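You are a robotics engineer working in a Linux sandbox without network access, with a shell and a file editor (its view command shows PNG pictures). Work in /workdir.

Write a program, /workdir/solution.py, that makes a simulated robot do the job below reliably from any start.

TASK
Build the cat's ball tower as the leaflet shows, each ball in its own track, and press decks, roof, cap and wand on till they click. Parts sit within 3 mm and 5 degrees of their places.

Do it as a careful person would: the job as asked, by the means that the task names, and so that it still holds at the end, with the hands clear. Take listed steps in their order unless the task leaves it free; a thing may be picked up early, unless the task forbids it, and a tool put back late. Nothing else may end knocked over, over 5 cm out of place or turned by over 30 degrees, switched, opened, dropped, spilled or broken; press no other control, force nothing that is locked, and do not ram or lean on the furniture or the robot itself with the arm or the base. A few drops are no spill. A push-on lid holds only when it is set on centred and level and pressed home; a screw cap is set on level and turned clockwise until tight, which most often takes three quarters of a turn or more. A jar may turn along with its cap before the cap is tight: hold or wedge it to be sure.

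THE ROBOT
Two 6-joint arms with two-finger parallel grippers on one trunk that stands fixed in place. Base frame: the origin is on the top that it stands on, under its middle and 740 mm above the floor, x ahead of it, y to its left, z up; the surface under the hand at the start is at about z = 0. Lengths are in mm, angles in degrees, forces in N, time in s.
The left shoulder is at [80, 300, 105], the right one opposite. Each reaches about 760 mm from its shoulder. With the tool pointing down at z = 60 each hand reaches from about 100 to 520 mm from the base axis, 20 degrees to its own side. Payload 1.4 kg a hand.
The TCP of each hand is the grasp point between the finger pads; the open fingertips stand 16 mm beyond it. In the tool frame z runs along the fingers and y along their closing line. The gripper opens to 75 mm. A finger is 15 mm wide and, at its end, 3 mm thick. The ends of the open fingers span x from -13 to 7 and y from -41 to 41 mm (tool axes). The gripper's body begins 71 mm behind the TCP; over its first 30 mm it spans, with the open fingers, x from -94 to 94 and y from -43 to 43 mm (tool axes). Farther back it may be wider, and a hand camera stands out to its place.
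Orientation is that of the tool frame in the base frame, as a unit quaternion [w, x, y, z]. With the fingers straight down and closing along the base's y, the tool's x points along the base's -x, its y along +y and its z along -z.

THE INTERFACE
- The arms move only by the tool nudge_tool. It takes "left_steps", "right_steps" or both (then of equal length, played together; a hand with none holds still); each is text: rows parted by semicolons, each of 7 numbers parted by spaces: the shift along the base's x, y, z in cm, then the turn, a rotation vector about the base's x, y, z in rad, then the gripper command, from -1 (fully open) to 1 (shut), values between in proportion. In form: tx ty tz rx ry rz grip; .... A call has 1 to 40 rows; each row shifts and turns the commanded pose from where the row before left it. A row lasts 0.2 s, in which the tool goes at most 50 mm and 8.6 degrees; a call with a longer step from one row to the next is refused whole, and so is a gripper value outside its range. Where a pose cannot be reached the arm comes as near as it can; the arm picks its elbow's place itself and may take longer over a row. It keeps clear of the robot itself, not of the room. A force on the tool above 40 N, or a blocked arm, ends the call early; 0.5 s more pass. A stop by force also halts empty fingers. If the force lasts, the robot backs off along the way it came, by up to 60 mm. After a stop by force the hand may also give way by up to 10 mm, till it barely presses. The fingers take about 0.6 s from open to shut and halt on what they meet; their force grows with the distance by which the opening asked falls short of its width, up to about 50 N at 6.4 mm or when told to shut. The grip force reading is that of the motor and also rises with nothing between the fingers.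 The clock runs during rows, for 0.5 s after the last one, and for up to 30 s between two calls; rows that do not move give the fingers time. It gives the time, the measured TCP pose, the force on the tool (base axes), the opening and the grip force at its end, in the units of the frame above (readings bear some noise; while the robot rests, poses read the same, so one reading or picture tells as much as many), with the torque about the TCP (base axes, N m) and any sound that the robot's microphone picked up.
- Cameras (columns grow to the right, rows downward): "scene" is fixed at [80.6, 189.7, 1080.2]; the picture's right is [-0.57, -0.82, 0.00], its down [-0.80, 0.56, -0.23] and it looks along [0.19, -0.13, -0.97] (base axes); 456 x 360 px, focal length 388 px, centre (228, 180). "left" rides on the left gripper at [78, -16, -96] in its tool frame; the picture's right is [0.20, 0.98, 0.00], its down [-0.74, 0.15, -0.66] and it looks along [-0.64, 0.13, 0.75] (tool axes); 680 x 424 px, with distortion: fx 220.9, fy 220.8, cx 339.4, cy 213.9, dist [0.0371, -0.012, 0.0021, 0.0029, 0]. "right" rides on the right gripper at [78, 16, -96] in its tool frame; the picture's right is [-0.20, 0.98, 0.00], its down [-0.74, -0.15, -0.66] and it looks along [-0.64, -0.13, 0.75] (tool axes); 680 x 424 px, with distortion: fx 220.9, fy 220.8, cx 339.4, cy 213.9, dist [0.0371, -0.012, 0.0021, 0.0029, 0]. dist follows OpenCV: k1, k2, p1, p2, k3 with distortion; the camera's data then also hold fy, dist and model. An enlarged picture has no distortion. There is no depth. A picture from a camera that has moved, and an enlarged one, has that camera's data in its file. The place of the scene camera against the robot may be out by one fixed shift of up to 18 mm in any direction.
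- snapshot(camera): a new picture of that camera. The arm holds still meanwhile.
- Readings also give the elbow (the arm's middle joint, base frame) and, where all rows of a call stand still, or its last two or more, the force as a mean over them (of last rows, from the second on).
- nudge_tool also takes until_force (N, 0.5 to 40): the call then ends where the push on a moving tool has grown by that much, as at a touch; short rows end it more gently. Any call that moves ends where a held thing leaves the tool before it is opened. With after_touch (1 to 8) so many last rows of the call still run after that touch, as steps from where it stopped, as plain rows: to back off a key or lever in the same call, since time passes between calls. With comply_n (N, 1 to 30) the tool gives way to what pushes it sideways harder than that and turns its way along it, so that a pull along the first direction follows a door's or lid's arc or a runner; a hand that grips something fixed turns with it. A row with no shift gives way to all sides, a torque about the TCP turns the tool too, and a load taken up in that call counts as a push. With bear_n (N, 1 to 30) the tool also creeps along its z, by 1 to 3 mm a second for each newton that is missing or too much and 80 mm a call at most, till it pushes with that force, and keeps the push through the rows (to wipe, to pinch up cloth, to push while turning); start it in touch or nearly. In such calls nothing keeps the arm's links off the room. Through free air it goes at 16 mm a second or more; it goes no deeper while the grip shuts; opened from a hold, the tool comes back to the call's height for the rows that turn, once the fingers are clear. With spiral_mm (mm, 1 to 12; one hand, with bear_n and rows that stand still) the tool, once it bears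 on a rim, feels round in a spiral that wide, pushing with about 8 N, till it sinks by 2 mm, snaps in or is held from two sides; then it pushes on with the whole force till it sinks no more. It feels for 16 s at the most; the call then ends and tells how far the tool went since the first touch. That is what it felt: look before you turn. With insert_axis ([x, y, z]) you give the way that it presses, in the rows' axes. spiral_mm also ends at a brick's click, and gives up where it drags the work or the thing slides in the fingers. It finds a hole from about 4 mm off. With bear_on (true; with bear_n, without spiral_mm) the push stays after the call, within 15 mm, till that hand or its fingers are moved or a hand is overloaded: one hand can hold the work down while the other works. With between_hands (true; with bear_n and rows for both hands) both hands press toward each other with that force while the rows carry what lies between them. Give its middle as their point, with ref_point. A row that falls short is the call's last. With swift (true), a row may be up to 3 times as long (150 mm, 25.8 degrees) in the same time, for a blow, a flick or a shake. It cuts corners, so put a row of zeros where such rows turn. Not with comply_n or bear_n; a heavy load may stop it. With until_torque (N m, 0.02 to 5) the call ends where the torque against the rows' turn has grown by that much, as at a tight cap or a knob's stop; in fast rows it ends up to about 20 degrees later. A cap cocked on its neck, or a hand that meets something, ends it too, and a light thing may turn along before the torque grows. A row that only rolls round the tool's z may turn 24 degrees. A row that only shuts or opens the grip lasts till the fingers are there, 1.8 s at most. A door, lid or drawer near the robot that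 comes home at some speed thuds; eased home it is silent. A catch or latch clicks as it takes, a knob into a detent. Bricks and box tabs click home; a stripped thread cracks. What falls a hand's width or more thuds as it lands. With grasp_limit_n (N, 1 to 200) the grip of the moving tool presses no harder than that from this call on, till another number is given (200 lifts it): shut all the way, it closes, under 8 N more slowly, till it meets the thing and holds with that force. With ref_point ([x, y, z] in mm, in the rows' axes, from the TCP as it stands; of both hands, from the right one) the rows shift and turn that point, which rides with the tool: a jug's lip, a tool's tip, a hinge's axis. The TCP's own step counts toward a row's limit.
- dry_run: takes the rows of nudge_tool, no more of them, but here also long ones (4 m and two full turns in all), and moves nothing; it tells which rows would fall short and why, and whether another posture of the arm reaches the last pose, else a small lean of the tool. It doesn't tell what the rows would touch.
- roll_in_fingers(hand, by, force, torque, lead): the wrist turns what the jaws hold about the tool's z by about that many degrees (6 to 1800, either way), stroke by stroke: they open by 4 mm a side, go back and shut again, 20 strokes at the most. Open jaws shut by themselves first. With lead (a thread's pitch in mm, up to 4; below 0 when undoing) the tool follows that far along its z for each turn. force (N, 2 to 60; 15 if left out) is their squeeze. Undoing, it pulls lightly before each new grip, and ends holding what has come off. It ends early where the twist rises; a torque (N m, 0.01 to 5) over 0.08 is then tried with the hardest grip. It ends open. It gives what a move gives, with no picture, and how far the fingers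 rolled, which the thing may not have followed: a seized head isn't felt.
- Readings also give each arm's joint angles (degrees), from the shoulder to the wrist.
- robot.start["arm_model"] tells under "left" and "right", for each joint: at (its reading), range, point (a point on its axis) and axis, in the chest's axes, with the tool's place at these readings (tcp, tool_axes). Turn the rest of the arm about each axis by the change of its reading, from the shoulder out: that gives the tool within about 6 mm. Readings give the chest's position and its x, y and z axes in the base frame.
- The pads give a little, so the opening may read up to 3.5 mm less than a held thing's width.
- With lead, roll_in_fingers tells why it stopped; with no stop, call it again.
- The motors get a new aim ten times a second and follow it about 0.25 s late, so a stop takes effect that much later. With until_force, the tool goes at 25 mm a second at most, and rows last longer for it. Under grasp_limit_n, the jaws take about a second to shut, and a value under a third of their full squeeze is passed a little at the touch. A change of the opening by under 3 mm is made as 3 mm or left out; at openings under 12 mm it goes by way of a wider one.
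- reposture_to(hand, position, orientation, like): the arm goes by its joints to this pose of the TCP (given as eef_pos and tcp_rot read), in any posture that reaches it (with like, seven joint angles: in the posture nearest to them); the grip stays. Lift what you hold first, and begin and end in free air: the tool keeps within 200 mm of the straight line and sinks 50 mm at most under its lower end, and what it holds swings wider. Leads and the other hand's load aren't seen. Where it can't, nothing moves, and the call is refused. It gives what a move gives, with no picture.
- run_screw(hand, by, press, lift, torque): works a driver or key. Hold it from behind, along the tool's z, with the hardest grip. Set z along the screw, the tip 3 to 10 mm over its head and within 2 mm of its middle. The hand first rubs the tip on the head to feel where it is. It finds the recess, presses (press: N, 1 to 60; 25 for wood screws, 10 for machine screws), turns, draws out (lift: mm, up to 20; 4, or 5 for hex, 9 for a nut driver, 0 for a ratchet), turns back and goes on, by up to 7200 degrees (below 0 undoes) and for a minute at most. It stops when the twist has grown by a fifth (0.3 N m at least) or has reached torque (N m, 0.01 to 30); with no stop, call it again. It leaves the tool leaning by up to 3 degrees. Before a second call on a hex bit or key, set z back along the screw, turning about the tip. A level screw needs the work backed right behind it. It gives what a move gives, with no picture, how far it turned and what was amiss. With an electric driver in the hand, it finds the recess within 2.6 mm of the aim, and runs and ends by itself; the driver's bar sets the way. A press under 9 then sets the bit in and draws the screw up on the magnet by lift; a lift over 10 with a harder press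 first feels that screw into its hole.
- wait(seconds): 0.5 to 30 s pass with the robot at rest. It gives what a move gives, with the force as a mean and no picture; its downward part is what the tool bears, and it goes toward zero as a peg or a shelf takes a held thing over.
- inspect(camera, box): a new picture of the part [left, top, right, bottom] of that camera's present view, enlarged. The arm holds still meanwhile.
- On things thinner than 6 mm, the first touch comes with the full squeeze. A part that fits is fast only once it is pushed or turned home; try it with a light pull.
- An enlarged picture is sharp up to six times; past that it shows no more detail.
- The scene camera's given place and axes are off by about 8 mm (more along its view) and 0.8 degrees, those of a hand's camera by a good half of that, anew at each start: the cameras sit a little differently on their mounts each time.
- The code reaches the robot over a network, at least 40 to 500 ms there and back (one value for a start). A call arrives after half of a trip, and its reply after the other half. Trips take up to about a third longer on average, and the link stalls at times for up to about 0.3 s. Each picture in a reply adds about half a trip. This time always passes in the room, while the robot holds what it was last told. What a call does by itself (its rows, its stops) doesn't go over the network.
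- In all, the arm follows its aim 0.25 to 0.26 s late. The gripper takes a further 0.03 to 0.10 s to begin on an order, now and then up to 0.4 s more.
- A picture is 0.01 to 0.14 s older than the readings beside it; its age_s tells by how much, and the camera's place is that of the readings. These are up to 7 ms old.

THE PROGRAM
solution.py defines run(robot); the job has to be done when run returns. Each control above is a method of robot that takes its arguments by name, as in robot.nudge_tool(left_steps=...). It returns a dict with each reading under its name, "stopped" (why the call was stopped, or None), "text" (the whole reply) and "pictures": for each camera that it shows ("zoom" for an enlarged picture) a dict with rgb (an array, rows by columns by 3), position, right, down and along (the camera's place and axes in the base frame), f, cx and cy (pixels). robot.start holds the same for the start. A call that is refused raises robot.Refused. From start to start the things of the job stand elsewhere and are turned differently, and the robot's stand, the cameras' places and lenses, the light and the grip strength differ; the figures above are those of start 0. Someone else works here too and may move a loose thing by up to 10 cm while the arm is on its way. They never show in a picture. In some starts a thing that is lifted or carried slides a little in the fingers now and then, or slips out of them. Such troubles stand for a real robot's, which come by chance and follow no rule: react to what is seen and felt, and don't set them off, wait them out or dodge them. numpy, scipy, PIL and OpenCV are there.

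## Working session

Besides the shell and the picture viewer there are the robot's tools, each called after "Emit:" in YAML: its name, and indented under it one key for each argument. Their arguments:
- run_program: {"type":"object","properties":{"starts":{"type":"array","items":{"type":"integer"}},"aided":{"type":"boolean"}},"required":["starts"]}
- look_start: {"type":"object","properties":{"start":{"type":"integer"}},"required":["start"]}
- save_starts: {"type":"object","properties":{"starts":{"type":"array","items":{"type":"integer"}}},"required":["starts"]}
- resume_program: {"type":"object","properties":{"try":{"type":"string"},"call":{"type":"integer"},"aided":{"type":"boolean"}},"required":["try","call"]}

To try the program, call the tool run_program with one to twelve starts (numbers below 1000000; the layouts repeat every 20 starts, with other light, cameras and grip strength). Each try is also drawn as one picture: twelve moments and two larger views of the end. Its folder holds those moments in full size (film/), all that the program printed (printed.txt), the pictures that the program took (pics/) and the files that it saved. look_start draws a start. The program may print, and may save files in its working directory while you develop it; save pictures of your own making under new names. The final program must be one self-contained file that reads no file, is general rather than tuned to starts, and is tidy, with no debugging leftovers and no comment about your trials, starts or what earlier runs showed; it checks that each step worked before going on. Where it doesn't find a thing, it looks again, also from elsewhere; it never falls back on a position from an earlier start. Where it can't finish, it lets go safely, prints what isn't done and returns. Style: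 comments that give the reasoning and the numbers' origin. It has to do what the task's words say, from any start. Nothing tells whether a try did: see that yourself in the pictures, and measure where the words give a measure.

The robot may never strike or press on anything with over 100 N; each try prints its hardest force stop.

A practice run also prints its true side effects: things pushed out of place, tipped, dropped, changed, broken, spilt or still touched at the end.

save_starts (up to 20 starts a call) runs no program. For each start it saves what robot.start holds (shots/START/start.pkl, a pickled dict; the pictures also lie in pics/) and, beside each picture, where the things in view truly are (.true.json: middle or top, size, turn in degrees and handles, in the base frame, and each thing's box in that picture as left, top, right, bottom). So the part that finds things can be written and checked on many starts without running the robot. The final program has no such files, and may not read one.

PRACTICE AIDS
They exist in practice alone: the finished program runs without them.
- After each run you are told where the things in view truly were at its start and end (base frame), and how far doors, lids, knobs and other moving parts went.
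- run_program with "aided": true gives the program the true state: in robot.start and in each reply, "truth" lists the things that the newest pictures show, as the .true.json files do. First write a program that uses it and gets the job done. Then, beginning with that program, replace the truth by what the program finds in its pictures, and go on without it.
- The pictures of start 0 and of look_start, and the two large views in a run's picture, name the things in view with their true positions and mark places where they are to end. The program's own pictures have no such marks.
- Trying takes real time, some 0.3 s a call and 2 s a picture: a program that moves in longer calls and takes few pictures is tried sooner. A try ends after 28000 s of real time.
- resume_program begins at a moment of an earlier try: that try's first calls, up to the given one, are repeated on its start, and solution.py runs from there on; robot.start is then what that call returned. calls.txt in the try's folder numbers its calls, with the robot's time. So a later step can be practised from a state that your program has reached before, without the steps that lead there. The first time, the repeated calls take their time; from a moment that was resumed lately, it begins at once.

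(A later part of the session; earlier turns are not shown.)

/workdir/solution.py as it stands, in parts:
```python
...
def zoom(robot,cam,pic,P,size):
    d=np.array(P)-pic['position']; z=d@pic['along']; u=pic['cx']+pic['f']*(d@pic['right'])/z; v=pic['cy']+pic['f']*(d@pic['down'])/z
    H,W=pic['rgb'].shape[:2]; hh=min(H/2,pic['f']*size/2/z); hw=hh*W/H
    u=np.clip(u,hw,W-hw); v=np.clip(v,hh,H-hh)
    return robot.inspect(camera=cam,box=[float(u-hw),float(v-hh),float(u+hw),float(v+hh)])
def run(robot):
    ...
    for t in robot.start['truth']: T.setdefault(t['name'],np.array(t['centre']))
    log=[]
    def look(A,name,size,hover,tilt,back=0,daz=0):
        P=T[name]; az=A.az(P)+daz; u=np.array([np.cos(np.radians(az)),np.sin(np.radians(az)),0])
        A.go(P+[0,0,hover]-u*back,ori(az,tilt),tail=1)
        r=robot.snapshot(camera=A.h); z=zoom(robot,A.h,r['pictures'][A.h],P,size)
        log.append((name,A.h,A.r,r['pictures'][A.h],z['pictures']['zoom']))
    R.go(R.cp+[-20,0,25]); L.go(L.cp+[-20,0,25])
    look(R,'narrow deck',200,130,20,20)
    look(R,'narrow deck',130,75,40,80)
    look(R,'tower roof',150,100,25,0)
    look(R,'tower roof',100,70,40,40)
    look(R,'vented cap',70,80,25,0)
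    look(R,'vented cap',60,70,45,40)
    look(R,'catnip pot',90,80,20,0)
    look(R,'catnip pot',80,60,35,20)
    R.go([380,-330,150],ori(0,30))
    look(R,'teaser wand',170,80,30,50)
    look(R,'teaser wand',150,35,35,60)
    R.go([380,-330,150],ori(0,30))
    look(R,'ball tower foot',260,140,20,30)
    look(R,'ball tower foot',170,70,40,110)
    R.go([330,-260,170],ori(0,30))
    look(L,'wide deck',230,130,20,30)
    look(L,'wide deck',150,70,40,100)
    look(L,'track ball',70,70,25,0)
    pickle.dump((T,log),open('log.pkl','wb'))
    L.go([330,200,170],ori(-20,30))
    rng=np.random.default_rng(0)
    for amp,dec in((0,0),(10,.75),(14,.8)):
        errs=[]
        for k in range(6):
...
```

```bash
cd /workdir; df -h . | tail -1
mkdir -p dev/src; cat > dev/build.py <<'E'
import sys,glob,re
mode=sys.argv[1] if len(sys.argv)>1 else 'dev'
files=sorted(glob.glob('/workdir/dev/src/[0-8]*.py'))
text='\n\n'.join(open(f).read().rstrip('\n')+'\n' for f in files)
if mode=='final': text=''.join(l for l in text.splitlines(True) if not l.rstrip().endswith('#DBG'))
else:
    text+='\n\n'+open('/workdir/dev/src/9_dbg.py').read()
    if mode!='dev': text+='\n\n'+open(mode).read()
open('/workdir/solution.py','w').write(text); compile(text,'solution.py','exec')
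E
cat > dev/src/0_head.py <<'E'
"""Builds the cat's ball tower in the order of its leaflet.

The arms are soft and their readings lie up to 16 mm and 6 degrees from the truth, so every
grasp and every fit is steered by pictures. All parts are solids of revolution: a model of
their edges, fitted to one picture, gives place and axis. While one hand carries a part, the
other hand's camera watches part and tower from the side and measures the one against the other.

Lengths are in mm, forces in N, angles in degrees unless they are rotation vectors (rad).
"""
import cv2
import numpy as np
from scipy.spatial.transform import Rotation

UP = np.array([0.0, 0.0, 1.0])
ZERO = np.zeros(3)


class Trouble(Exception):
    """A step did not work; it may be tried again."""


# ---------------------------------------------------------------- geometry

def unit(v):
    return v / np.linalg.norm(v, axis=-1, keepdims=True)


def length(v):
    return float(np.linalg.norm(v))


def turn(rotvec):
    return Rotation.from_rotvec(rotvec).as_matrix()


def rotvec(matrix):
    return Rotation.from_matrix(matrix).as_rotvec()


def swing(a, b):
    """Rotation vector of the shortest turn from direction a to direction b."""
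    c = np.cross(a, b)
    s = length(c)
    return c * (np.arctan2(s, a @ b) / s) if s > 1e-9 else ZERO


def frame(axis):
    """Axes of a round thing whose own z points along axis."""
    return turn(swing(UP, axis))


def slant(axis, other=UP):
    return np.degrees(length(swing(other, axis)))


def at_height(p, z):
    return np.array([p[0], p[1], z], float)


def heading(azimuth):
    return np.array([np.cos(np.radians(azimuth)), np.sin(np.radians(azimuth)), 0.0])


def stance(azimuth, tilt):
    """Tool axes with a level closing line and fingers tilted from straight down toward azimuth."""
    return Rotation.from_euler('ZY', [azimuth, -tilt], degrees=True).as_matrix() @ np.diag([-1.0, 1, -1])
E
cat > dev/src/1_parts.py <<'E'
# ---------------------------------------------------------------- the parts

class Solid:
    """A solid of revolution about z, from the corners (r, z) of one or more cross-sections."""
    CELL = 0.25

    def __init__(self, sections, ball=None):
        self.sections = [np.array(s, float) for s in sections]
        self.ball = ball                                  # (radius, height of its middle)
        self.radius, self.height = np.vstack(self.sections).max(0) if sections else (0, 0)
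        grid = np.zeros((int(self.height / self.CELL) + 9, int(self.radius / self.CELL) + 5), np.uint8)
        for corners in self.sections:
            cv2.fillPoly(grid, [np.round(corners / self.CELL + [0, 4]).astype(np.int32)], 1)
        # Shaved by one cell, so that a face does not hide its own edge.
        self.grid = cv2.erode(grid, np.ones((3, 3), np.uint8))

    def hides(self, points, eye):
        """Which points does it hide from the eye? Both are given in its own frame."""
        steps = np.arange(1.0, 260, 1.5)                  # finer than the 3 mm walls
        q = points[:, None] + steps[:, None] * unit(eye - points)[:, None]
        row = np.clip(q[..., 2] / self.CELL + 4.5, 0, self.grid.shape[0] - 1).astype(int)
        col = np.minimum(np.hypot(q[..., 0], q[..., 1]) / self.CELL + 0.5, self.grid.shape[1] - 1)
        return self.grid[row, col.astype(int)].any(1)

    def edges(self, eye, spacing):
        """Points and tangents on its creases and side outlines, in its own frame."""
        points, tangents = [], []
        bearing, away = np.arctan2(eye[1], eye[0]), np.hypot(eye[0], eye[1])
        for corners in self.sections:
            for (r, z), (r2, z2) in zip(corners, np.roll(corners, -1, 0)):
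                if r > 1:
                    count = int(np.clip(2 * np.pi * r / spacing, 16, 120))
                    t = bearing + np.linspace(0, 2 * np.pi, count, endpoint=False)
                    points.append(np.c_[r * np.cos(t), r * np.sin(t), np.full(count, z)])
                    tangents.append(np.c_[-np.sin(t), np.cos(t), np.zeros(count)])
                if 1 < r == r2 < away and z2 - z > 3:
                    zs = np.linspace(z + 1, z2 - 1, int(np.clip((z2 - z) / spacing, 2, 30)))
                    for t in bearing + np.array([-1, 1]) * np.arccos(r / away):
                        points.append(np.outer(zs, UP) + [r * np.cos(t), r * np.sin(t), 0])
                        tangents.append(np.tile(UP, (len(zs), 1)))
        if self.ball:
            r, z = self.ball
            sight = z * UP - eye
            a = unit(np.cross(UP, sight))
            b = np.cross(unit(sight), a)
            k = min(r / length(sight), 0.9)
            t = np.linspace(0, 2 * np.pi, 60, endpoint=False)[:, None]
            points.append(z * UP - k * k * sight + r * np.sqrt(1 - k * k) * (np.cos(t) * a + np.sin(t) * b))
            tangents.append(np.cos(t) * b - np.sin(t) * a)
        return np.vstack(points), np.vstack(tangents)


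def sphere(r, z):
    return [(r * np.cos(t), z + r * np.sin(t)) for t in np.linspace(-np.pi / 2, np.pi / 2, 13)]


class Part:
    """What is known of a part beforehand. Heights count from its underside (a ball's middle).

    section, ball  its edges, measured in close-ups and scaled by its overall size
    hull           convex pieces of rings (r, z) that hold it
    patch          the pieces that show in its colour
    rest, seat     its height on the tray, and in the finished tower
    lead           how far it overlaps the part below when seated
    hold, width    where the fingers take it, and how wide it is there
    tilt           the least tilt of the hand for that grasp
    """

    def __init__(self, name, colour, section, hull, rest, seat, lead=0, hold=0, width=0, tilt=15,
                 squeeze=200, patch=None, ball=None):
        self.name, self.colour, self.hull, self.patch = name, colour, hull, patch or hull
        self.solid = Solid([section] if section else [], ball)
        self.rest, self.seat, self.lead = rest, seat, lead
        self.hold, self.width, self.tilt, self.squeeze = hold, width, tilt, squeeze
        self.radius, self.top = np.vstack(hull).max(0)
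        self.bottom = np.vstack(hull)[:, 1].min()
        self.is_ball = not section


def deck(name, colour, radius, sole, **more):
    """Foot and decks: a rim, the 39 mm track, a plateau, the hub and its peg; sole is extra floor."""
    inner = radius - 41.8
    upper = [(radius, 16.8), (radius - 3, 16.8), (radius - 3, 5.7), (inner, 5.7), (inner, 11.8),
             (inner - 2, 13.8), (26, 13.8), (26, 45), (16.8, 45), (16.8, 56), (14.8, 58), (0, 58)]
    hull = [[(radius, 0), (radius, 16.8 + sole)], [(26, 0), (26, 45 + sole)], [(16.8, 45), (16.8, 57 + sole), (15, 58 + sole)]]
    return Part(name, colour, [(0, 0), (radius, 0)] + [(r, z + sole) for r, z in upper], hull, **more)


def ball(colour, carrier):
    part = Part(colour + ' ball', colour, None, [sphere(17.5, 0)], rest=21.5, width=35, squeeze=20,
                seat=carrier.seat + carrier.top - 58 + 5.7 + 17.5, ball=(17.5, 0))
    part.track = carrier.radius - 22.4                    # radius of the middle of its track
    return part


FOOT = deck('foot', 'teal', 110.5, 2, rest=0, seat=0)
WIDE = deck('wide deck', 'orange', 95.5, 0, rest=4, seat=47, lead=13, hold=31, width=52)
NARROW = deck('narrow deck', 'green', 80.5, 0, rest=4, seat=92, lead=13, hold=31, width=52)
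ROOF = Part('roof', 'teal',
            [(0, 0), (65, 0), (65, 4), (26, 16), (26, 39), (25, 40), (21.5, 40), (20.5, 39), (20.5, 17), (0, 17)],
            [[(65, 0), (65, 4), (26, 16)], [(26, 16), (26, 39), (25, 40)]],
            rest=4, seat=137, lead=13, hold=30, width=52)
# The white pot has no colour of its own against the tray: it is known by its dark mouth.
POT = Part('catnip pot', 'dark', [(0, 0), (20.2, 0), (20.2, 48), (17.5, 48), (17.5, 34), (0, 34)],
           [[(20.2, 0), (20.2, 48)]], patch=[[(17.5, 48)]],
           rest=4, seat=154, lead=23, hold=38, width=40.4, squeeze=20)
CAP = Part('cap', 'purple',
           [(0, 0), (17, 0), (17, 7), (21, 7), (21, 16), (20, 17), (8, 17), (8, 23), (5.1, 23), (5.1, 8), (0, 8)],
           [[(17, 0), (17, 7)], [(21, 7), (21, 16), (20, 17)], [(8, 17), (8, 23)]],
           rest=4, seat=195, lead=7, hold=16, width=42)
# Tilted by less than 38 degrees, the fingers would close on the wand's ball.
WAND = Part('wand', 'pink',
            [(0, 0), (4.8, 0), (4.8, 12), (8, 12), (8, 30), (3.3, 34), (3.3, 81), (0, 81)],
            [[(4.8, 0), (4.8, 12)], [(8, 12), (8, 30), (3.3, 34)], [(3.3, 34), (3.3, 81)], sphere(14, 94)],
            patch=[sphere(14, 94)], ball=(14, 94), rest=5, seat=206, lead=12, hold=24, width=16, tilt=40)

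# The leaflet's steps 2 to 10; step 1 is the foot, which stands ready.
STEPS = [ball('red', FOOT), WIDE, ball('blue', WIDE), NARROW, ball('yellow', NARROW), ROOF, POT, CAP, WAND]
E
cat > dev/src/2_vision.py <<'E'
# ---------------------------------------------------------------- seeing

# Hue range and least saturation once the picture is balanced; the table's saturation stays under 0.3.
COLOURS = {'teal': (168, 208, 0.36), 'orange': (12, 38, 0.5), 'green': (80, 125, 0.38),
           'purple': (245, 305, 0.22), 'pink': (315, 355, 0.24), 'red': (350, 372, 0.5),
           'blue': (211, 240, 0.42), 'yellow': (40, 64, 0.48)}
TABLE_TINT = np.array([-0.13, 0, -0.12])                  # log of its red and blue over green in white light


class View:
    """A picture with its camera."""

    def __init__(self, picture, gains=(1, 1, 1)):
        self.picture, self.gains = picture, gains  #DBG
        self.eye = np.array(picture['position'], float)
        self.axes = turn(rotvec(np.array([picture['right'], picture['down'], picture['along']]).T))
        self.f = float(picture['f'])
        self.K = np.array([[self.f, 0, picture['cx']], [0, picture.get('fy', self.f), picture['cy']], [0, 0, 1.0]])
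        self.dist = np.array(picture.get('dist', np.zeros(5)), float)
        self.soft = cv2.GaussianBlur(picture['rgb'].astype(np.float32) * np.float32(gains), (0, 0), 1.0)
        self.hsv = cv2.cvtColor(self.soft / 255, cv2.COLOR_RGB2HSV)
        self.h, self.w = self.soft.shape[:2]

    def project(self, points):
        c = (np.atleast_2d(points) - self.eye) @ self.axes
        # What lies beside or behind the camera is sent just off the picture.
        c[:, 2] = np.maximum(c[:, 2], 0.45 * np.hypot(c[:, 0], c[:, 1]) + 1e-3)
        return cv2.projectPoints(c, ZERO, ZERO, self.K, self.dist)[0].reshape(-1, 2) - 0.5

    def rays(self, pixels):
        xy = cv2.undistortPoints(np.float64(pixels).reshape(-1, 1, 2) + 0.5, self.K, self.dist).reshape(-1, 2)
        return unit(np.c_[xy, np.ones(len(xy))] @ self.axes.T)

    def on_plane(self, pixels, z):
        rays = self.rays(pixels)
        return self.eye + rays * ((z - self.eye[2]) / np.minimum(rays[:, 2], -1e-3))[:, None]

    def within(self, pixels):
        return (pixels > 4).all(1) & (pixels < [self.w - 5, self.h - 5]).all(1)

    def sample(self, pixels):
        pixels = pixels.astype(np.float32)
        return cv2.remap(self.soft, pixels[..., 0], pixels[..., 1], cv2.INTER_LINEAR, borderMode=cv2.BORDER_REPLICATE)

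    def mask(self, colour):
        hue, sat, val = cv2.split(self.hsv)
        if colour == 'dark':
            mask = (val < 0.48 * np.percentile(val, 90)) & (sat * val < 0.1)
        elif colour == 'black':
            mask = (val < 0.4 * np.percentile(val, 90)) & (sat * val < 0.07)
        else:
            low, high, least = COLOURS[colour]
            mask = ((hue - low) % 360 < high - low) & (sat > least) & (sat * val > 0.05)
        return cv2.morphologyEx(mask.astype(np.uint8), cv2.MORPH_OPEN, np.ones((3, 3), np.uint8))

    def draw(self, pieces, p, axis):
        mask = np.zeros((self.h, self.w), np.uint8)
        for piece in pieces:
            pixels = np.clip(self.project(ring_points([piece], p, axis)), -5000, 5000)
            cv2.fillConvexPoly(mask, cv2.convexHull(np.round(pixels).astype(np.int32)), 1)
        return mask


def ring_points(pieces, p, axis):
    t = np.linspace(0, 2 * np.pi, 36, endpoint=False)
    rings = [np.c_[r * np.cos(t), r * np.sin(t), np.full(len(t), z)] for piece in pieces for r, z in piece]
    return p + np.vstack(rings) @ frame(axis).T


def contours(mask):
    found = cv2.findContours(mask, cv2.RETR_EXTERNAL, cv2.CHAIN_APPROX_NONE)[0]
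    return [c[:, 0] for c in found if len(c) > 20]


def white_balance(picture):
    """Gains that give the table its true tint. Of the pale things at its level it is the greenest."""
    view = View(picture)
    pixels = np.mgrid[0:view.w:4, 0:view.h:4].reshape(2, -1).T
    rgb = view.soft[pixels[:, 1], pixels[:, 0]] + 1
    x, y, _ = view.on_plane(pixels, 0).T
    pale = (x > 0) & (x < 700) & (abs(y) < 650) & (rgb[:, 1] > 70) & (rgb.min(1) > 0.55 * rgb.max(1))
    if pale.sum() < 100:
        return np.ones(3)
    tint = np.log(rgb[pale] / rgb[pale][:, 1:2])
    table = np.median(tint[tint[:, 0] <= np.percentile(tint[:, 0], 25)], 0)
    for _ in range(4):
        gap = np.linalg.norm(tint - table, axis=1)
        table = np.median(tint[gap <= max(0.06, gap.min())], 0)
    return np.exp(np.clip(TABLE_TINT - table, -0.2, 0.2))


class Fit:
    """Place and axis of a thing; share tells how much of the model the picture bears out."""

    def __init__(self, p, axis, share=0.0):
        self.p, self.axis, self.share = p, axis, share


PHI = np.radians(np.arange(0, 360, 3.0))


def outline_gap(pieces, eye, rays):
    """By how much each ray misses a solid (negative: cuts it), the normal and the point there.

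    Seen along a ray, each convex piece is the hull of its rings; the gap to a hull is the
    largest gap to any of its tangent planes.
    """
    a = unit(np.cross(UP, rays) + [1e-9, 0, 0])
    b = np.cross(rays, a)
    nz = np.outer(b[:, 2], np.sin(PHI))
    nr = np.sqrt(1 - nz ** 2)
    reach = np.outer(a @ eye, np.cos(PHI)) + np.outer(b @ eye, np.sin(PHI))
    rows = np.arange(len(rays))
    gap, phi, ring = np.full(len(rays), np.inf), np.zeros(len(rays)), np.zeros((len(rays), 2))
    for piece in map(np.array, pieces):
        support = np.array([r * nr + z * nz for r, z in piece])
        gaps = reach - support.max(0)
        j = gaps.argmax(1)
        nearer = gaps[rows, j] < gap
        gap[nearer], phi[nearer] = gaps[rows, j][nearer], PHI[j][nearer]
        ring[nearer] = piece[support[:, rows, j].argmax(0)][nearer]
    normal = np.cos(phi)[:, None] * a + np.sin(phi)[:, None] * b
    touch = np.c_[ring[:, :1] * unit(normal[:, :2] + 1e-9), ring[:, 1]]
    return gap, normal, eye + ((touch - eye) * rays).sum(1)[:, None] * rays


def fit_outline(view, pieces, mask, guess, slack, lean):
    """Coarse fit of a solid to the outline of a colour mask; slack (mm) and lean (rad) rate the guess."""
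    p, axis = guess.p, guess.axis
    lines = contours(mask)
    if not lines:
        return Fit(p, axis)
    pixels = np.vstack(lines).astype(float)
    along = np.vstack([np.roll(c, -4, 0) - np.roll(c, 4, 0) for c in lines]) + 1e-6
    keep = np.flatnonzero(view.within(pixels))
    step = 1 + len(keep) // 350
    keep = keep[::step]
    if len(keep) < 12:
        return Fit(p, axis)
    normal = unit(np.c_[-along[keep, 1], along[keep, 0]])
    rays = view.rays(pixels[keep] + 0.3 * normal)
    outward = unit(view.rays(pixels[keep] + 1.3 * normal) - rays)
    prior = np.diag(1 / np.array([slack] * 3 + [lean] * 2) ** 2)
    fine = max(0.5, 1.1 * length(p - view.eye) / view.f)
    # The reach of each point shrinks step by step, so that fingers and other things drop out.
    for scale in np.r_[np.geomspace(max(0.5 * slack, fine), fine, 10), fine, fine]:
        R = frame(axis)
        gap, n, touch = outline_gap(pieces, (view.eye - p) @ R, rays @ R)
        n, touch = n @ R.T, touch @ R.T
        agree = (n * outward).sum(1) > 0.8
        weight = agree * np.maximum(0, 1 - (gap / (3 * scale)) ** 2) ** 2
        weight *= 40 / max(weight.sum(), 40) / scale ** 2
        J = np.c_[n, np.cross(touch, n)[:, :2]]
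        off = np.r_[p - guess.p, swing(guess.axis, axis)[:2]]
        move = np.linalg.solve(J.T @ (weight[:, None] * J) + prior, J.T @ (weight * gap) - prior @ off)
        p, axis = p + move[:3], turn([move[3], move[4], 0]) @ axis
    expected = sum(view.within(c).sum() for c in contours(view.draw(pieces, p, axis)))
    return Fit(p, axis, (agree & (abs(gap) < 2 * fine)).sum() * step / max(expected, 30))


def edge_peaks(view, pixels, normal, reach):
    """Along each normal: the offsets (px) of colour steps, and how clear each is (0 to 1)."""
    s = np.arange(-reach - 1.5, reach + 1.6, 0.5)
    side = np.c_[-normal[:, 1], normal[:, 0]]
    colours = np.mean([view.sample((pixels + k * side)[:, None] + s[:, None] * normal[:, None]) for k in (-2, 0, 2)], 0)
    slope = np.linalg.norm(colours[:, 2:] - colours[:, :-2], axis=2)
    before, here, after = slope[:, :-2], slope[:, 1:-1], slope[:, 2:]
    offset = s[2:-2] + 0.25 * np.clip((before - after) / np.minimum(before + after - 2 * here, -1e-6), -1, 1)
    # Grain makes steps of under 1 % a pixel; from 6 % on a step counts in full.
    contrast = here / (np.linalg.norm(colours[:, 2:-2], axis=2) + 40)
    return offset, ((here > before) & (here >= after)) * np.clip((contrast - 0.01) / 0.05, 0, 1)


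def visible_edges(view, solid, p, axis, others):
    R = frame(axis)
    eye = (view.eye - p) @ R
    points, tangents = solid.edges(eye, 6 * length(eye) / view.f)
    keep = view.within(view.project(p + points @ R.T))
    keep[keep] = ~solid.hides(points[keep], eye)
    points, tangents = p + points[keep] @ R.T, tangents[keep] @ R.T
    for other, fit in others:
        R = frame(fit.axis)
        keep = ~other.hides((points - fit.p) @ R, (view.eye - fit.p) @ R)
        points, tangents = points[keep], tangents[keep]
    return points, tangents


def fit_edges(view, solid, guess, slack=4.0, lean=0.06, others=()):
    """Fine fit of all visible edges, from a guess within about 2 mm; others may hide some."""
    p, axis = guess.p, guess.axis
    prior = np.diag(1 / np.array([slack] * 3 + [lean] * 2) ** 2)
    wide = np.clip(2 * view.f / length(p - view.eye), 2, 12)
    for widths in (np.geomspace(wide, wide / 2, 5), np.geomspace(wide / 2, 1, 6), np.ones(5)):
        points, tangents = visible_edges(view, solid, p, axis, others)
        if len(points) < 15:
            return Fit(p, axis)
        pixels = view.project(points)
        along = unit(view.project(points + 0.2 * tangents) - pixels + 1e-9)
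        normal = np.c_[-along[:, 1], along[:, 0]]
        n = np.stack([((view.project(points + 0.1 * e) - pixels) * normal).sum(1) / 0.1 for e in np.eye(3)], 1)
        J = np.c_[n, np.cross(points - p, n)[:, :2]]
        offset, clear = edge_peaks(view, pixels, normal, 3 * widths[0])
        off = np.r_[p - guess.p, swing(guess.axis, axis)[:2]]
        move = np.zeros(5)
        for width in widths:
            # Each point is shared out among the steps near it, or to none.
            match = clear * np.exp(-0.5 * ((offset - (J @ move)[:, None]) / width) ** 2)
            match /= match.sum(1, keepdims=True) + 0.3
            weight = match.sum(1)
            k = 40 / max(weight.sum(), 40) / (0.6 * width) ** 2
            move = np.linalg.solve(k * J.T @ (weight[:, None] * J) + prior, k * J.T @ (match * offset).sum(1) - prior @ off)
        p, axis = p + move[:3], turn([move[3], move[4], 0]) @ axis
    DBG.edges(view, pixels, weight > 0.3)  #DBG
    return Fit(p, axis, float(np.mean(weight > 0.3)))


def match_patch(view, pieces, mask, guess, reach):
    """The guess, slid across the picture by up to reach (mm) to where its outline suits the mask best."""
    shrink = 4
    drawn = view.draw(pieces, guess.p, guess.axis)
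    if drawn.sum() < 30:
        return guess
    middle = guess.p + guess.axis * np.vstack(pieces)[:, 1].mean()
    depth = max((middle - view.eye) @ view.axes[:, 2], 40)
    pad = int(np.clip(reach * view.f / depth / shrink, 1, 60))

    def small(image):
        return cv2.resize(image.astype(np.float32), None, fx=1 / shrink, fy=1 / shrink, interpolation=cv2.INTER_AREA)
    inside = small(drawn)
    band = max(1, int(0.15 * np.sqrt(inside.sum())))
    template = 2 * inside - cv2.dilate(inside, np.ones((2 * band + 1,) * 2, np.uint8))
    score = cv2.matchTemplate(np.pad(small(mask), pad), template, cv2.TM_CCORR)
    dv, du = np.mgrid[-pad:pad + 1, -pad:pad + 1]
    best = np.argmax(score * (1 - 0.08 * np.hypot(du, dv) / pad))
    shift = view.axes[:, :2] @ [du.flat[best], dv.flat[best]] * shrink * depth / view.f
    return Fit(guess.p + shift, guess.axis)


def fit_part(view, part, guess, slack, lean, others=()):
    """Fits a part that lies within about twice slack of the guess: by its colour, then by its edges."""
    mask = view.mask(part.colour)
    if part.is_ball:
        lean = 1e-4
    # The colour patch of pot and wand tells nothing of their axis.
    coarse_lean = lean if part.patch is part.hull and part.radius > 50 else 1e-3
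    starts = [guess]
    if slack > 3:
        starts.append(match_patch(view, part.patch, mask, guess, 2 * slack))
    coarse = max((fit_outline(view, part.patch, mask, s, min(slack, 10), coarse_lean) for s in starts), key=lambda f: f.share)
    if coarse.share < 0.15:
        return Fit(guess.p, guess.axis)
    fine = fit_edges(view, part.solid, coarse, lean=lean, others=others)
    fine = fit_edges(view, part.solid, fine, lean=lean, others=others)
    fine.coarse = coarse.share  #DBG
    return fine


def spot(view, part, z):
    """Places where a picture may show a part that stands upright at height z, as coarse fits."""
    mask = view.mask(part.colour)
    joined = mask if part.colour == 'dark' else cv2.morphologyEx(mask, cv2.MORPH_CLOSE, np.ones((3, 3), np.uint8))
    count, labels, stats, middles = cv2.connectedComponentsWithStats(joined)
    level = np.vstack(part.patch)[:, 1]
    level = level.mean() if part.radius < 50 else 15
    found = []
    for k in np.argsort(-stats[1:, cv2.CC_STAT_AREA])[:25] + 1:
        area = stats[k, cv2.CC_STAT_AREA]
        p = view.on_plane(middles[k], z + level)[0] - level * UP
        if area < 20 or not on_table(p):
            continue
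        expected = view.draw(part.patch, p, UP).sum()
        if not 0.3 * expected < area < 1.8 * expected:
            continue
        fit = fit_outline(view, part.patch, (labels == k).astype(np.uint8), Fit(p, UP), 8 + 0.3 * part.radius, 0.02)
        # A thing of another size fits only at another height.
        allowed = 12 + 0.06 * length(p - view.eye)
        fit.share *= np.exp(-0.5 * ((fit.p[2] - z) / allowed) ** 2)
        middle = view.on_plane(view.project(fit.p + level * UP), z + level)[0]
        if fit.share > 0.25 and on_table(middle):
            found.append(Fit(at_height(middle, z), UP, fit.share))
    return found


def on_table(p):
    return 60 < p[0] < 680 and abs(p[1]) < 680
E
cat > dev/src/9_dbg.py <<'E'
import pickle, os
np.set_printoptions(precision=1, suppress=True, linewidth=200)
class DBG:
    log=[]; n=0; f=None; on=True
    @staticmethod
    def say(*a):
        if DBG.f is None: DBG.f=open('log.txt','w')
        print(*[round(float(x),2) if isinstance(x,(float,np.floating)) else x for x in a],file=DBG.f,flush=True)
    @staticmethod
    def edges(view,px,good): view.marks=getattr(view,'marks',[])+[(px,good)]
    @staticmethod
    def save(view,tag,*data):
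        if not DBG.on: return
        os.makedirs('v',exist_ok=True); DBG.n+=1
        im=np.ascontiguousarray(view.picture['rgb'][...,::-1]).copy()
        for px,good in getattr(view,'marks',[])[1::2]:
            for q,g in zip(px,good): cv2.circle(im,tuple(int(v) for v in np.round(q)),1,(0,255,255) if g else (0,0,255),-1) if not g else im.__setitem__((int(round(q[1])),int(round(q[0]))),(0,255,255))
        cv2.putText(im,f'{DBG.n} {tag}',(5,15),0,.5,(255,255,255),3); cv2.putText(im,f'{DBG.n} {tag}',(5,15),0,.5,(0,0,0),1)
        cv2.imwrite(f'v/{DBG.n:03d}.jpg',im,[1,92])
        pic={k:v for k,v in view.picture.items() if k!='rgb'}; pic['png']=cv2.imencode('.jpg',view.picture['rgb'],[1,98,cv2.IMWRITE_JPEG_SAMPLING_FACTOR,cv2.IMWRITE_JPEG_SAMPLING_FACTOR_444])[1]
        pickle.dump((tag,pic,view.gains,view.eye,view.axes,data),open(f'v/{DBG.n:03d}.pkl','wb'))
        return f'[v{DBG.n}]'
    @staticmethod
    def call(arm,rows,kw):
        r=arm.reading; h=arm.side
        extra=[l for l in r['text'].split('\n') if not any(l.startswith(k) for k in ('clock','left_','right_','chest','left joints allow','right joints allow'))]
        DBG.log.append(dict(side=h,t=r['clock'],aim_p=arm.aim_p.copy(),aim_R=arm.aim_R.copy(),p=arm.read_p,R=arm.read_R,q=arm.q,F=r[h+'_contact_force'],M=r[h+'_wrist_torque'],n=len(rows)))
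        DBG.say('     .',r['clock'],h[0],len(rows),arm.p,'e',arm.read_p-arm.aim_p,np.degrees(rotvec(arm.read_R@arm.aim_R.T)),'F',np.array(r[h+'_contact_force']),'w',arm.width,r['stopped'] or '',*extra)
        if extra or r['stopped']: DBG.say('  !!',r['clock'],h,r['stopped'] or '',*extra)
    @staticmethod
    def end(): pickle.dump(DBG.log,open('calls.pkl','wb'))
E
cat > dev/test_spot.py <<'E'
import sys,json,pickle,glob
exec(''.join(open(f).read()+'\n' for f in sorted(glob.glob('/workdir/dev/src/[0-2]*.py'))+['/workdir/dev/src/9_dbg.py']))
N={'foot':'ball tower foot','roof':'tower roof','cap':'vented cap','wand':'teaser wand'}
import time
for i in range(20):
    s=pickle.load(open(f'/workdir/shots/{i}/start.pkl','rb')); T=[t for c in('scene','left','right') for t in json.load(open(f'/workdir/shots/{i}/pics/000_{c}.true.json'))['things']]
    V={c:View(p,white_balance(p)) for c,p in s['pictures'].items()}; out=[]
    for part in [FOOT]+STEPS:
        tr=[np.array(t['centre']) for t in T if t['name']==('track ball' if part.is_ball else N.get(part.name,part.name))]
        o=''
        for c,v in V.items():
            for f in spot(v,part,part.rest):
                d=min([length((f.p-t)[:2]) for t in tr] or [999]); o+=f' {c[0]}{f.share:.1f}' + (f'/{d:.0f}' if d<40 else f'!{f.p[:2].astype(int)}')
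        out.append(part.name[:3]+o)
    print(i,' |'.join(out))
E
time python3 dev/test_spot.py
```

```text
/dev/vda        252G  1.5G   80G   2% /
0 foo s0.9/1 r0.9/14 |red |wid s0.6/2 s0.4![ 670 -141] l0.9/7 |blu s0.8/2 |nar s0.6/2 r0.9/3 |yel s0.9/1 |roo s0.6/4 r1.0/4 |cat s0.6![368 289] s0.7/5 r0.5![609  22] |cap s0.8/2 r1.0/8 |wan
1 foo s1.0/19 r0.9/23 |red s0.8/18 |wid s0.9/18 l0.9/9 |blu s0.7/19 |nar s0.5/22 r0.9/9 |yel s0.9/18 |roo s0.5/21 r1.0/8 |cat s0.8/19 l0.4![356  86] |cap s0.9/19 r1.0/5 |wan r0.4/12
2 foo s0.6/25 r0.8/20 |red s0.7/23 |wid s0.8/26 l0.9/5 l0.3![676 -77] |blu s0.7/22 |nar s0.9/33 r0.9/1 |yel |roo s0.9/31 r1.0/15 |cat r0.5![582 -13] l0.5![356  85] |cap s0.7/30 r1.0/9 |wan
3 foo s0.5/13 r0.7/12 |red s0.8/15 |wid s1.0/15 l0.9/10 |blu s0.8/16 |nar s0.9/8 r0.9/6 |yel s0.9/13 |roo s0.9/9 r0.9/14 |cat s0.8/10 r0.3![ 329 -211] r0.5![ 410 -668] r0.4![ 436 -457] l0.3![304 496] l0.4![531 317] |cap s0.9/9 r1.0/5 |wan s0.8/9 r0.8/2
4 foo s0.9/10 l1.0/8 |red s0.8/13 l1.0/5 |wid s1.0/13 l0.9/4 |blu s0.7/12 |nar s0.5/14 r0.9/5 |yel s0.9/11 |roo s0.8/11 r1.0/8 |cat s0.3![ 354 -273] r0.3![ 366 -522] r0.5![ 418 -651] r0.4![ 393 -606] l0.3![345 168] l0.3![526 333] l0.4![548 334] |cap r0.9/9 |wan r1.0/22
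5 foo s0.8/28 l1.0/30 |red s0.8/36 |wid s1.0/33 l1.0/5 l0.4![600 -69] |blu s0.6/33 |nar s0.9/24 r1.0/6 |yel s0.9/30 |roo s0.9/23 r1.0/6 |cat l0.3![341 141] l0.3![630 397] |cap |wan s0.8/24 r0.6/1
6 foo s0.9/32 r1.0/10 |red s0.8/32 |wid s0.4/32 l0.9/6 |blu |nar s0.8/35 r0.9/8 |yel s0.8/32 |roo s0.9/34 r1.0/7 |cat s0.3![574 107] s0.6![620  76] l0.3![350 112] l0.4![540  89] |cap s0.8/33 r1.0/6 |wan
7 foo s0.9/28 r0.9/15 |red s0.8/27 |wid s0.9/27 s0.4![ 591 -132] l1.0/4 |blu s0.8/25 |nar s0.3/25 r1.0/10 |yel s0.9/26 |roo r1.0/11 |cat s0.4/31 l0.4![343 102] l0.5![505 147] |cap s0.9/27 r1.0/11 |wan s0.7/31
8 foo s1.0/10 l1.0/7 |red s0.8/9 l1.0/1 |wid s0.9/9 l0.9/4 |blu s0.8/9 |nar r0.9/6 |yel s0.9/9 |roo r1.0/11 |cat s0.5/16 r0.4![ 464 -333] |cap s0.9/11 r1.0/8 |wan r1.0/10
9 foo r1.0/11 |red |wid s0.9/32 s0.3![ 655 -223] l0.8/16 |blu |nar s0.8/22 r0.9/6 |yel s0.7/30 |roo s0.8/20 s0.3![328 -66] s0.3![ 368 -144] r0.9/9 |cat s0.7![384 427] r0.5![644  23] l0.6![354  81] |cap s0.8/22 r1.0/4 |wan
10 foo s0.5/13 r1.0/19 l0.8/20 |red s0.7/13 |wid s0.8/13 s0.5![675 -88] l0.9/5 |blu |nar s0.8/13 r0.9/5 |yel s0.6/6 |roo s0.4![303 -51] s0.8/15 r0.9/5 |cat s0.3![236 632] s0.8![399 163] l0.3![496 348] |cap s0.8/13 r1.0/4 |wan
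11 foo s0.5![345 -28] r1.0/7 |red s0.7/33 |wid s0.5/35 s0.6![666 -85] l0.9/4 |blu |nar s0.7![ 438 -272] r0.9/5 |yel |roo s0.4![311 -61] s0.8![ 292 -331] r0.9/6 |cat r0.5![618  40] l0.5![356  84] |cap s0.7![ 327 -207] r1.0/2 |wan
12 foo s0.9/16 l1.0/28 |red s0.8/15 |wid s0.6/15 l1.0/4 l0.4![628 -75] |blu s0.7/15 |nar s0.4/17 r0.9/8 |yel s0.9/15 |roo r1.0/13 |cat s0.6![ 382 -278] s0.5![ 341 -300] s0.4![369 345] l0.3![343 138] l0.4![538 326] l0.3![666 392] |cap s0.8/18 r1.0/13 |wan r0.4/11
13 foo r1.0/14 |red s0.8/9 |wid s1.0/6 l0.9/7 |blu s0.8/8 |nar s0.8/4 r0.9/6 |yel s0.9/7 |roo s0.8/4 r0.9/8 |cat s0.8/5 s0.4/25 r0.3![ 491 -420] r0.4![582  -3] l0.5![374  72] |cap s0.9/4 r1.0/6 |wan s0.8/4
14 foo |red |wid s0.4![ 660 -245] s0.8/37 l0.8/20 |blu |nar r0.6/26 |yel |roo s0.3![ 244 -215] r0.8/23 |cat s0.9![ 163 -499] s1.0![544 -48] l0.3![450 649] |cap s0.8/33 r0.7/33 |wan
15 foo l0.7/13 |red s0.8/10 |wid s1.0/11 l1.0/9 |blu s0.8/11 |nar s0.8/14 r1.0/6 |yel s0.9/11 |roo s0.3![307   0] s0.9/13 |cat s0.3![301 671] s0.3![169 406] s0.3![292 187] s0.4![508 403] s0.5![506 327] r0.3![ 435 -274] |cap s0.8/11 |wan r0.9/1
16 foo s0.8/21 r0.8![403 -52] |red |wid s0.6/17 s0.5![ 654 -167] l0.9/7 |blu s0.7/14 |nar s0.8/31 |yel s0.9/16 |roo s0.7/31 r0.6/15 |cat s0.7/25 r1.0/13 r0.5![ 301 -326] l0.3![303 488] l0.5![380  68] |cap s0.8/27 r1.0/23 |wan
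17 foo s0.3/9 r0.9/11 |red s0.8/16 |wid s0.9/15 l0.9/11 |blu s0.7/14 |nar s0.9/4 r0.9/3 |yel s0.9/13 |roo s0.8/5 r1.0/8 |cat s0.7/7 s0.3![ 444 -495] r0.3![ 460 -442] l0.4![318 507] l0.5![536  55] |cap s0.9/6 r1.0/5 |wan s0.8/4 r0.9/6
18 foo s0.7/10 |red |wid s0.4![ 678 -242] s0.9/11 l0.9/20 |blu |nar s0.5/12 r0.5/34 |yel |roo r0.4/16 |cat s0.8![ 170 -570] s1.0![576 -27] r0.9/16 |cap r0.8/21 |wan
19 foo r1.0/7 |red s0.7![245 319] |wid s1.0![398 248] s0.3![ 660 -115] l0.9/4 |blu s0.7![247 244] |nar s0.7/38 r0.8/7 |yel s0.8![246 175] |roo s0.8/36 r0.9/5 |cat s0.3![ 482 -646] s0.7/39 s0.5![ 625 -248] s0.4![543  81] r0.5![609  -1] l0.3![354  97] |cap s0.9/39 r0.9/2 |wan s0.8/37
real	0m5.492s
user	0m5.621s
sys	0m0.357s
```

```bash
cd /workdir; cat > dev/src/3_arm.py <<'E'
# ---------------------------------------------------------------- the arms

class Chain:
    """One arm's kinematics, from the model that the robot gives. Joint angles are in rad."""
    JOINTS = [0, 1, 3, 4, 5, 6]                           # the third of the seven readings is no joint

    def __init__(self, model, chest):
        self.home = np.radians(model['at'])[self.JOINTS]
        self.limits = np.radians(model['range'])[self.JOINTS]
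        self.points = np.array(model['point'])[self.JOINTS] + chest
        self.axes = unit(np.array(model['axis'])[self.JOINTS])
        self.tcp = np.array(model['tcp']) + chest
        self.tool = turn(rotvec(np.array(model['tool_axes']).T))

    def pose(self, q):
        """TCP, tool axes and Jacobian."""
        R, t, axes, points = np.eye(3), ZERO, [], []
        for point, axis, step in zip(self.points, self.axes, turn(self.axes * (q - self.home)[:, None])):
            axes.append(R @ axis)
            points.append(R @ point + t)
            R, t = R @ step, t + R @ (point - step @ point)
        p = R @ self.tcp + t
        return p, R @ self.tool, np.vstack([np.cross(axes, p - np.array(points)).T, np.transpose(axes)])

    def solve(self, p, R, margin=1.5):
        """Joint angles for a pose, elbow up and margin (degrees) inside the limits, else None."""
        q = self.home.copy()
        q[0] += self.axes[0, 2] * np.arctan2(*(p - self.points[0])[1::-1])
        scale = np.array([1, 1, 1, 200, 200, 200])        # 1 rad counts as 200 mm, the hand's length
        for _ in range(40):
            here, axes, J = self.pose(q)
            miss = scale * np.r_[p - here, rotvec(R @ axes.T)]
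            if length(miss) < 0.02:
                room = np.degrees(np.minimum(q - self.limits[:, 0], self.limits[:, 1] - q))
                # The arm is stretched out at an elbow reading of 14 degrees; near that it is too soft.
                return q if room.min() > margin and q[2] > np.radians(24 + 2 * margin) else None
            J = scale[:, None] * J
            step = np.linalg.solve(J.T @ J + 30 * np.eye(6), J.T @ miss)
            q = q + step * min(1, 0.4 / length(step))
        return None


# Half the dead band that friction gives each joint.
STICTION = np.radians([0.5, 0.6, 0.6, 0.9, 0.8, 0.4])
# A fingertip's corner as the hand's camera sees it with the gripper open (tool frame).
FINGERTIP = np.array([1.5, 41.0, 15.0])


class Arm:
    """One arm with its camera.

    The robot takes steps from its last aim, which friction and load part from the pose read.
    The pose read differs again from the true one. That error stems mostly from the joints
    beyond the shoulder, so it is kept in the tool frame (lean, shift) and renewed whenever a level
    thing of known height is seen. p and R are the pose with this error taken out.
    """

    def __init__(self, robot, side):
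        self.robot, self.side = robot, side
        self.chain = Chain(robot.start['arm_model'][side], np.array(robot.start['chest position']))
        self.base = at_height(self.chain.points[0], 0)
        self.lean, self.shift, self.mount = np.eye(3), ZERO, ZERO
        self.grip, self.sounds = -1.0, ''
        self.take(robot.start)
        self.resync()
        picture = robot.start['pictures'][side]
        self.gains = white_balance(picture)
        self.lens = View(picture)
        self.camera_at = (self.lens.eye - self.read_p) @ self.read_R
        self.camera_axes = self.read_R.T @ self.lens.axes

    # -- readings

    def take(self, reading):
        self.reading = reading
        w, x, y, z = reading[self.side + '_tcp_rot']
        self.read_R = Rotation.from_quat([x, y, z, w]).as_matrix()
        self.read_p = np.array(reading[self.side + '_eef_pos'], float)
        self.q = np.radians(reading[self.side + '_joint angles'])[Chain.JOINTS]
        self.width = reading[self.side + '_grip_width']
        self.force = np.array(reading[self.side + '_contact_force'], float)

    def resync(self):
        self.aim_p, self.aim_R = self.read_p, self.read_R

    @property
    def p(self):
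        return self.read_p + self.read_R @ self.shift

    @property
    def R(self):
        return self.read_R @ self.lean

    def as_read(self, p, R):
        R = R @ self.lean.T
        return p - R @ self.shift, R

    def reaches(self, p, R, margin=3.0):
        return self.chain.solve(*self.as_read(p, R), margin) is not None

    def bearing(self, p):
        return np.degrees(np.arctan2(*(p - self.base)[1::-1]))

    # -- moving

    def run(self, poses, **options):
        """Sends a row for each (p, R) in the frame of the readings, 40 to a call."""
        for start in range(0, len(poses), 40):
            rows = []
            for p, R in poses[start:start + 40]:
                rows.append(' '.join(f'{v:.5f}' for v in (*(p - self.aim_p) / 10, *rotvec(R @ self.aim_R.T), self.grip)))
                self.aim_p, self.aim_R = p, R
            self.take(self.robot.nudge_tool(**{self.side + '_steps': ';'.join(rows)}, **options))
            DBG.call(self, rows, options)  #DBG
            self.sounds += ' '.join(line for line in self.reading['text'].splitlines() if 'click' in line)
            if self.reading['stopped'] or 'out of reach' in self.reading['text']:
                self.resync()
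                return False
        return True

    def line(self, start, end, step):
        """Poses from start to end, easing in and out; step is the longest row."""
        (p0, R0), (p1, R1) = start, end
        w = rotvec(R1 @ R0.T)
        count = int(np.ceil(1.5 * max(length(p1 - p0) / step, length(w) / 0.12, 0.01)))
        t = np.arange(1, count + 1) / count
        return [(p0 + s * (p1 - p0), turn(s * w) @ R0) for s in t * t * (3 - 2 * t)]

    def shake(self, poses, sizes):
        """The poses with a to and fro of every joint laid over them, in units of its dead band."""
        J = self.chain.pose(self.q)[2]
        d = J @ (STICTION * [1, 1, -1, 1, 1, 1])
        return [(p + k * d[:3], turn(k * d[3:]) @ R) for (p, R), k in zip(poses, sizes * (-1) ** np.arange(len(sizes)))]

    def move(self, waypoints, step=35.0):
        poses, last = [], (self.aim_p, self.aim_R)
        for p, R in waypoints:
            poses += self.line(last, self.as_read(p, R), step)
            last = poses[-1]
        return self.run(poses)

    def settle(self, p, R, within=0.7, tries=4):
        """Brings the hand to a pose near by. A dying shake leaves each joint in the middle of its
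        dead band; what then remains is sag, which the next aim makes up for."""
        goal_p, goal_R = self.as_read(p, R)
        aim = goal_p, goal_R
        for _ in range(tries):
            sizes = np.r_[2.2 * 0.8 ** np.arange(6), 0]
            if not self.run(self.line((self.aim_p, self.aim_R), aim, 15) + self.shake([aim] * len(sizes), sizes)):
                return False
            miss, twist = goal_p - self.read_p, rotvec(goal_R @ self.read_R.T)
            self.resync()
            if length(miss * [1, 1, 0.5]) < within and length(twist) < 0.012:
                return True
            aim = goal_p, goal_R
        return False

    def set_fingers(self, width, **options):
        self.grip = float(np.clip(1 - width / 37.5, -1, 1))
        self.run([(self.aim_p, self.aim_R)] * 2, **options)

    # -- looking

    def place_camera(self, view):
        view.eye = self.p + self.R @ (self.camera_at + self.mount)
        view.axes = self.R @ self.camera_axes
        return view

    def look(self, points=None):
        """A picture from the hand's camera, enlarged to the given points."""
        if points is None:
            picture = self.robot.snapshot(camera=self.side)['pictures'][self.side]
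        else:
            lens = self.place_camera(self.lens)
            size = np.array([lens.w, lens.h])
            pixels = np.clip(lens.project(points), 0, size)
            half = np.clip(((pixels.max(0) - pixels.min(0)) / size).max(), 1 / 5, 0.95) * size / 2
            middle = np.clip((pixels.max(0) + pixels.min(0)) / 2, half, size - half)
            box = [float(v) for v in np.r_[middle - half, middle + half]]
            picture = self.robot.inspect(camera=self.side, box=box)['pictures']['zoom']
        return self.place_camera(View(picture, self.gains))

    def level_by(self, fit, z):
        """Renews lean and shift from a thing that stands upright at height z; gives its place."""
        righting = turn(swing(fit.axis, UP))
        place = self.p + righting @ (fit.p - self.p)
        self.lean = self.read_R.T @ righting @ self.R
        self.shift = self.shift + (z - place[2]) * UP @ self.read_R
        return at_height(place, z)

    def measure_mount(self):
        """Where the camera sits against its given place, from the open fingertips; None if unclear."""
        tips = np.array([FINGERTIP, FINGERTIP * [1, -1, 1]])
        view = self.look(np.vstack([self.p + (tips + [x, y, 0]) @ self.R.T for x in (-25, 20) for y in (-16, 16)]))
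        dark = view.mask('black')
        normal, right = np.zeros((3, 3)), ZERO
        lines = []
        for tip in tips:
            u, v = view.project(self.p + self.R @ tip)[0]
            mm = view.f / ((self.p + self.R @ tip - view.eye) @ view.axes[:, 2])
            left, top = int(max(u - 14 * mm, 0)), int(max(v - 12 * mm, 0))
            count, labels = cv2.connectedComponents(dark[top:int(v + 18 * mm), left:int(u + 14 * mm)])
            if count < 2 or not labels[-1].any():
                return None
            # The finger comes in from the bottom of the picture; its last 2.5 mm are the tip.
            rows, cols = np.nonzero(labels == np.bincount(labels[-1], minlength=count)[1:].argmax() + 1)
            end = rows <= rows.min() + 2.5 * mm
            ray = view.rays([left + cols[end].mean(), top + rows[end].mean()])[0] @ self.R
            across = np.eye(3) - np.outer(ray, ray)
            normal, right = normal + across, right + across @ tip
            lines.append((across, tip))
        eye = np.linalg.solve(normal, right)
        miss = max(length(across @ (eye - tip)) for across, tip in lines)
        DBG.say('mount', self.side, eye - self.camera_at, miss, DBG.save(view, 'mount'))  #DBG
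        return eye - self.camera_at if miss < 1.0 and length(eye - self.camera_at) < 15 else None
E
cat > dev/exp1.py <<'E'
def run(robot):
  try:
    L,R=Arm(robot,'left'),Arm(robot,'right')
    T={}
    for t in robot.start['truth']: T.setdefault(t['name'],np.array(t['centre']))
    foot=at_height(T['ball tower foot'],0)
    for A in (L,R):
        A.mount=A.measure_mount()
        A.move([(at_height(A.p,135),A.R),(A.base+heading(0)*300+200*UP,stance(0,30))])
        A.measure_mount()
    def see(A,part,p,slack,z):
        v=A.look(ring_points([[(part.radius+2*slack,part.bottom-slack),(part.radius+2*slack,part.top+slack)]],p,UP))
        f=fit_part(v,part,Fit(p,UP),slack,0.06); tag=DBG.save(v,part.name)
        new=A.level_by(f,z) if not part.is_ball else f.p
        DBG.say('see',A.side,part.name,f.p-p,np.degrees(swing(UP,f.axis)),f.share,'->',new,'lean',np.degrees(rotvec(A.lean)),'shift',A.shift,tag); return new
    def watch(A,z):
        az=A.bearing(foot); A.move([(foot-170*heading(az)+(z+90)*UP,stance(az,45))]); A.foot=see(A,FOOT,foot,12,0)
    watch(L,80); watch(R,80)
    G=np.array([0,0,8.])
    p=at_height(T['wide deck'],4); tilt=30; S=stance(L.bearing(p),tilt)
    L.move([(p+(31+80)*UP-S@G,S)]); p=see(L,WIDE,p,12,4)
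    L.settle(p+(31+40)*UP-S@G,S); p=see(L,WIDE,p,4,4)
    L.settle(p+31*UP-S@G,S); p=see(L,WIDE,p,3,4)
    L.settle(p+31*UP-S@G,S)
    L.set_fingers(0)
    def inhand():
        g=Fit(L.p+L.R@L.hold[0],L.R@L.hold[1]); v=L.look(ring_points(WIDE.hull,g.p,g.axis)); f=fit_part(v,WIDE,g,3,.06)
        DBG.say('inhand',(f.p-L.p)@L.R,np.degrees(swing(g.axis,f.axis))@L.R,f.share,DBG.save(v,'inhand')); L.hold=((f.p-L.p)@L.R,f.axis@L.R)
    L.hold=((p-L.p)@L.R,UP@L.R); inhand()
    L.move([(L.p+85*UP,L.R)],20); inhand()
    S=stance(L.bearing(foot),tilt)
    def pose_for(place,R0):
        Q=turn(swing(R0@L.hold[1],UP))@R0; return place-Q@L.hold[0],Q
    L.move([pose_for(L.foot+85*UP,S)],30); L.settle(*pose_for(L.foot+72*UP,S)); inhand()
    def rel():
        v=R.look(ring_points([[(120,0),(100,140)]],R.foot,UP))
        g=Fit(R.foot+L.p+L.R@L.hold[0]-L.foot,L.R@L.hold[1])
        h=fit_part(v,WIDE,g,8,.06); t=fit_edges(v,FOOT.solid,Fit(R.foot,UP),others=[(WIDE.solid,h)]); t=fit_edges(v,FOOT.solid,t,others=[(WIDE.solid,h)])
        Q=frame(t.axis); d=(h.p-t.p)@Q; ax=h.axis@Q
        DBG.say('rel',d,np.degrees(swing(UP,ax)),h.share,t.share,'foot',t.p-R.foot,np.degrees(swing(UP,t.axis)),'surprise',h.p-g.p,DBG.save(v,'rel'))
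        L.foot=L.p+L.R@L.hold[0]-d; L.hold=(L.hold[0],ax@L.R)
        return d
    for k in range(3):
        rel(); L.settle(*pose_for(L.foot+67*UP,L.R))
    rel()
    DBG.save(R.look(L.p+np.array([[0,0,-40],[0,0,180]])+heading(L.bearing(foot))*np.array([[30],[-180]])),'hand side')
    for k in range(7):
        L.run(L.line((L.aim_p,L.aim_R),(L.aim_p-4*UP,L.aim_R),3)); rel()
    for k in range(8):
        L.run(L.line((L.aim_p,L.aim_R),(L.aim_p-5*UP,L.aim_R),3))
        if k%2: rel()
        if L.sounds: break
    rel(); L.run(L.line((L.aim_p,L.aim_R),(L.read_p,L.read_R),8)); L.set_fingers(75); rel()
    L.move([(L.p+50*UP,L.R)]); rel()
    DBG.save(R.look(L.p+np.array([[0,0,-40],[0,0,180]])+heading(L.bearing(foot))*np.array([[30],[-180]])),'hand side',L.p-L.foot+R.foot,L.R)
    for d in ([0,0,0],):
        p0=R.base+[175,0,40]; S0=stance(0,35)
        rows=' '.join(f'{v:.4f}' for v in (*(p0-R.aim_p)/10,*rotvec(S0@R.aim_R.T),-1))
        print(robot.dry_run(right_steps=rows))
  finally: DBG.end()
E
python3 dev/build.py dev/exp1.py
```

```text
(no output)
```

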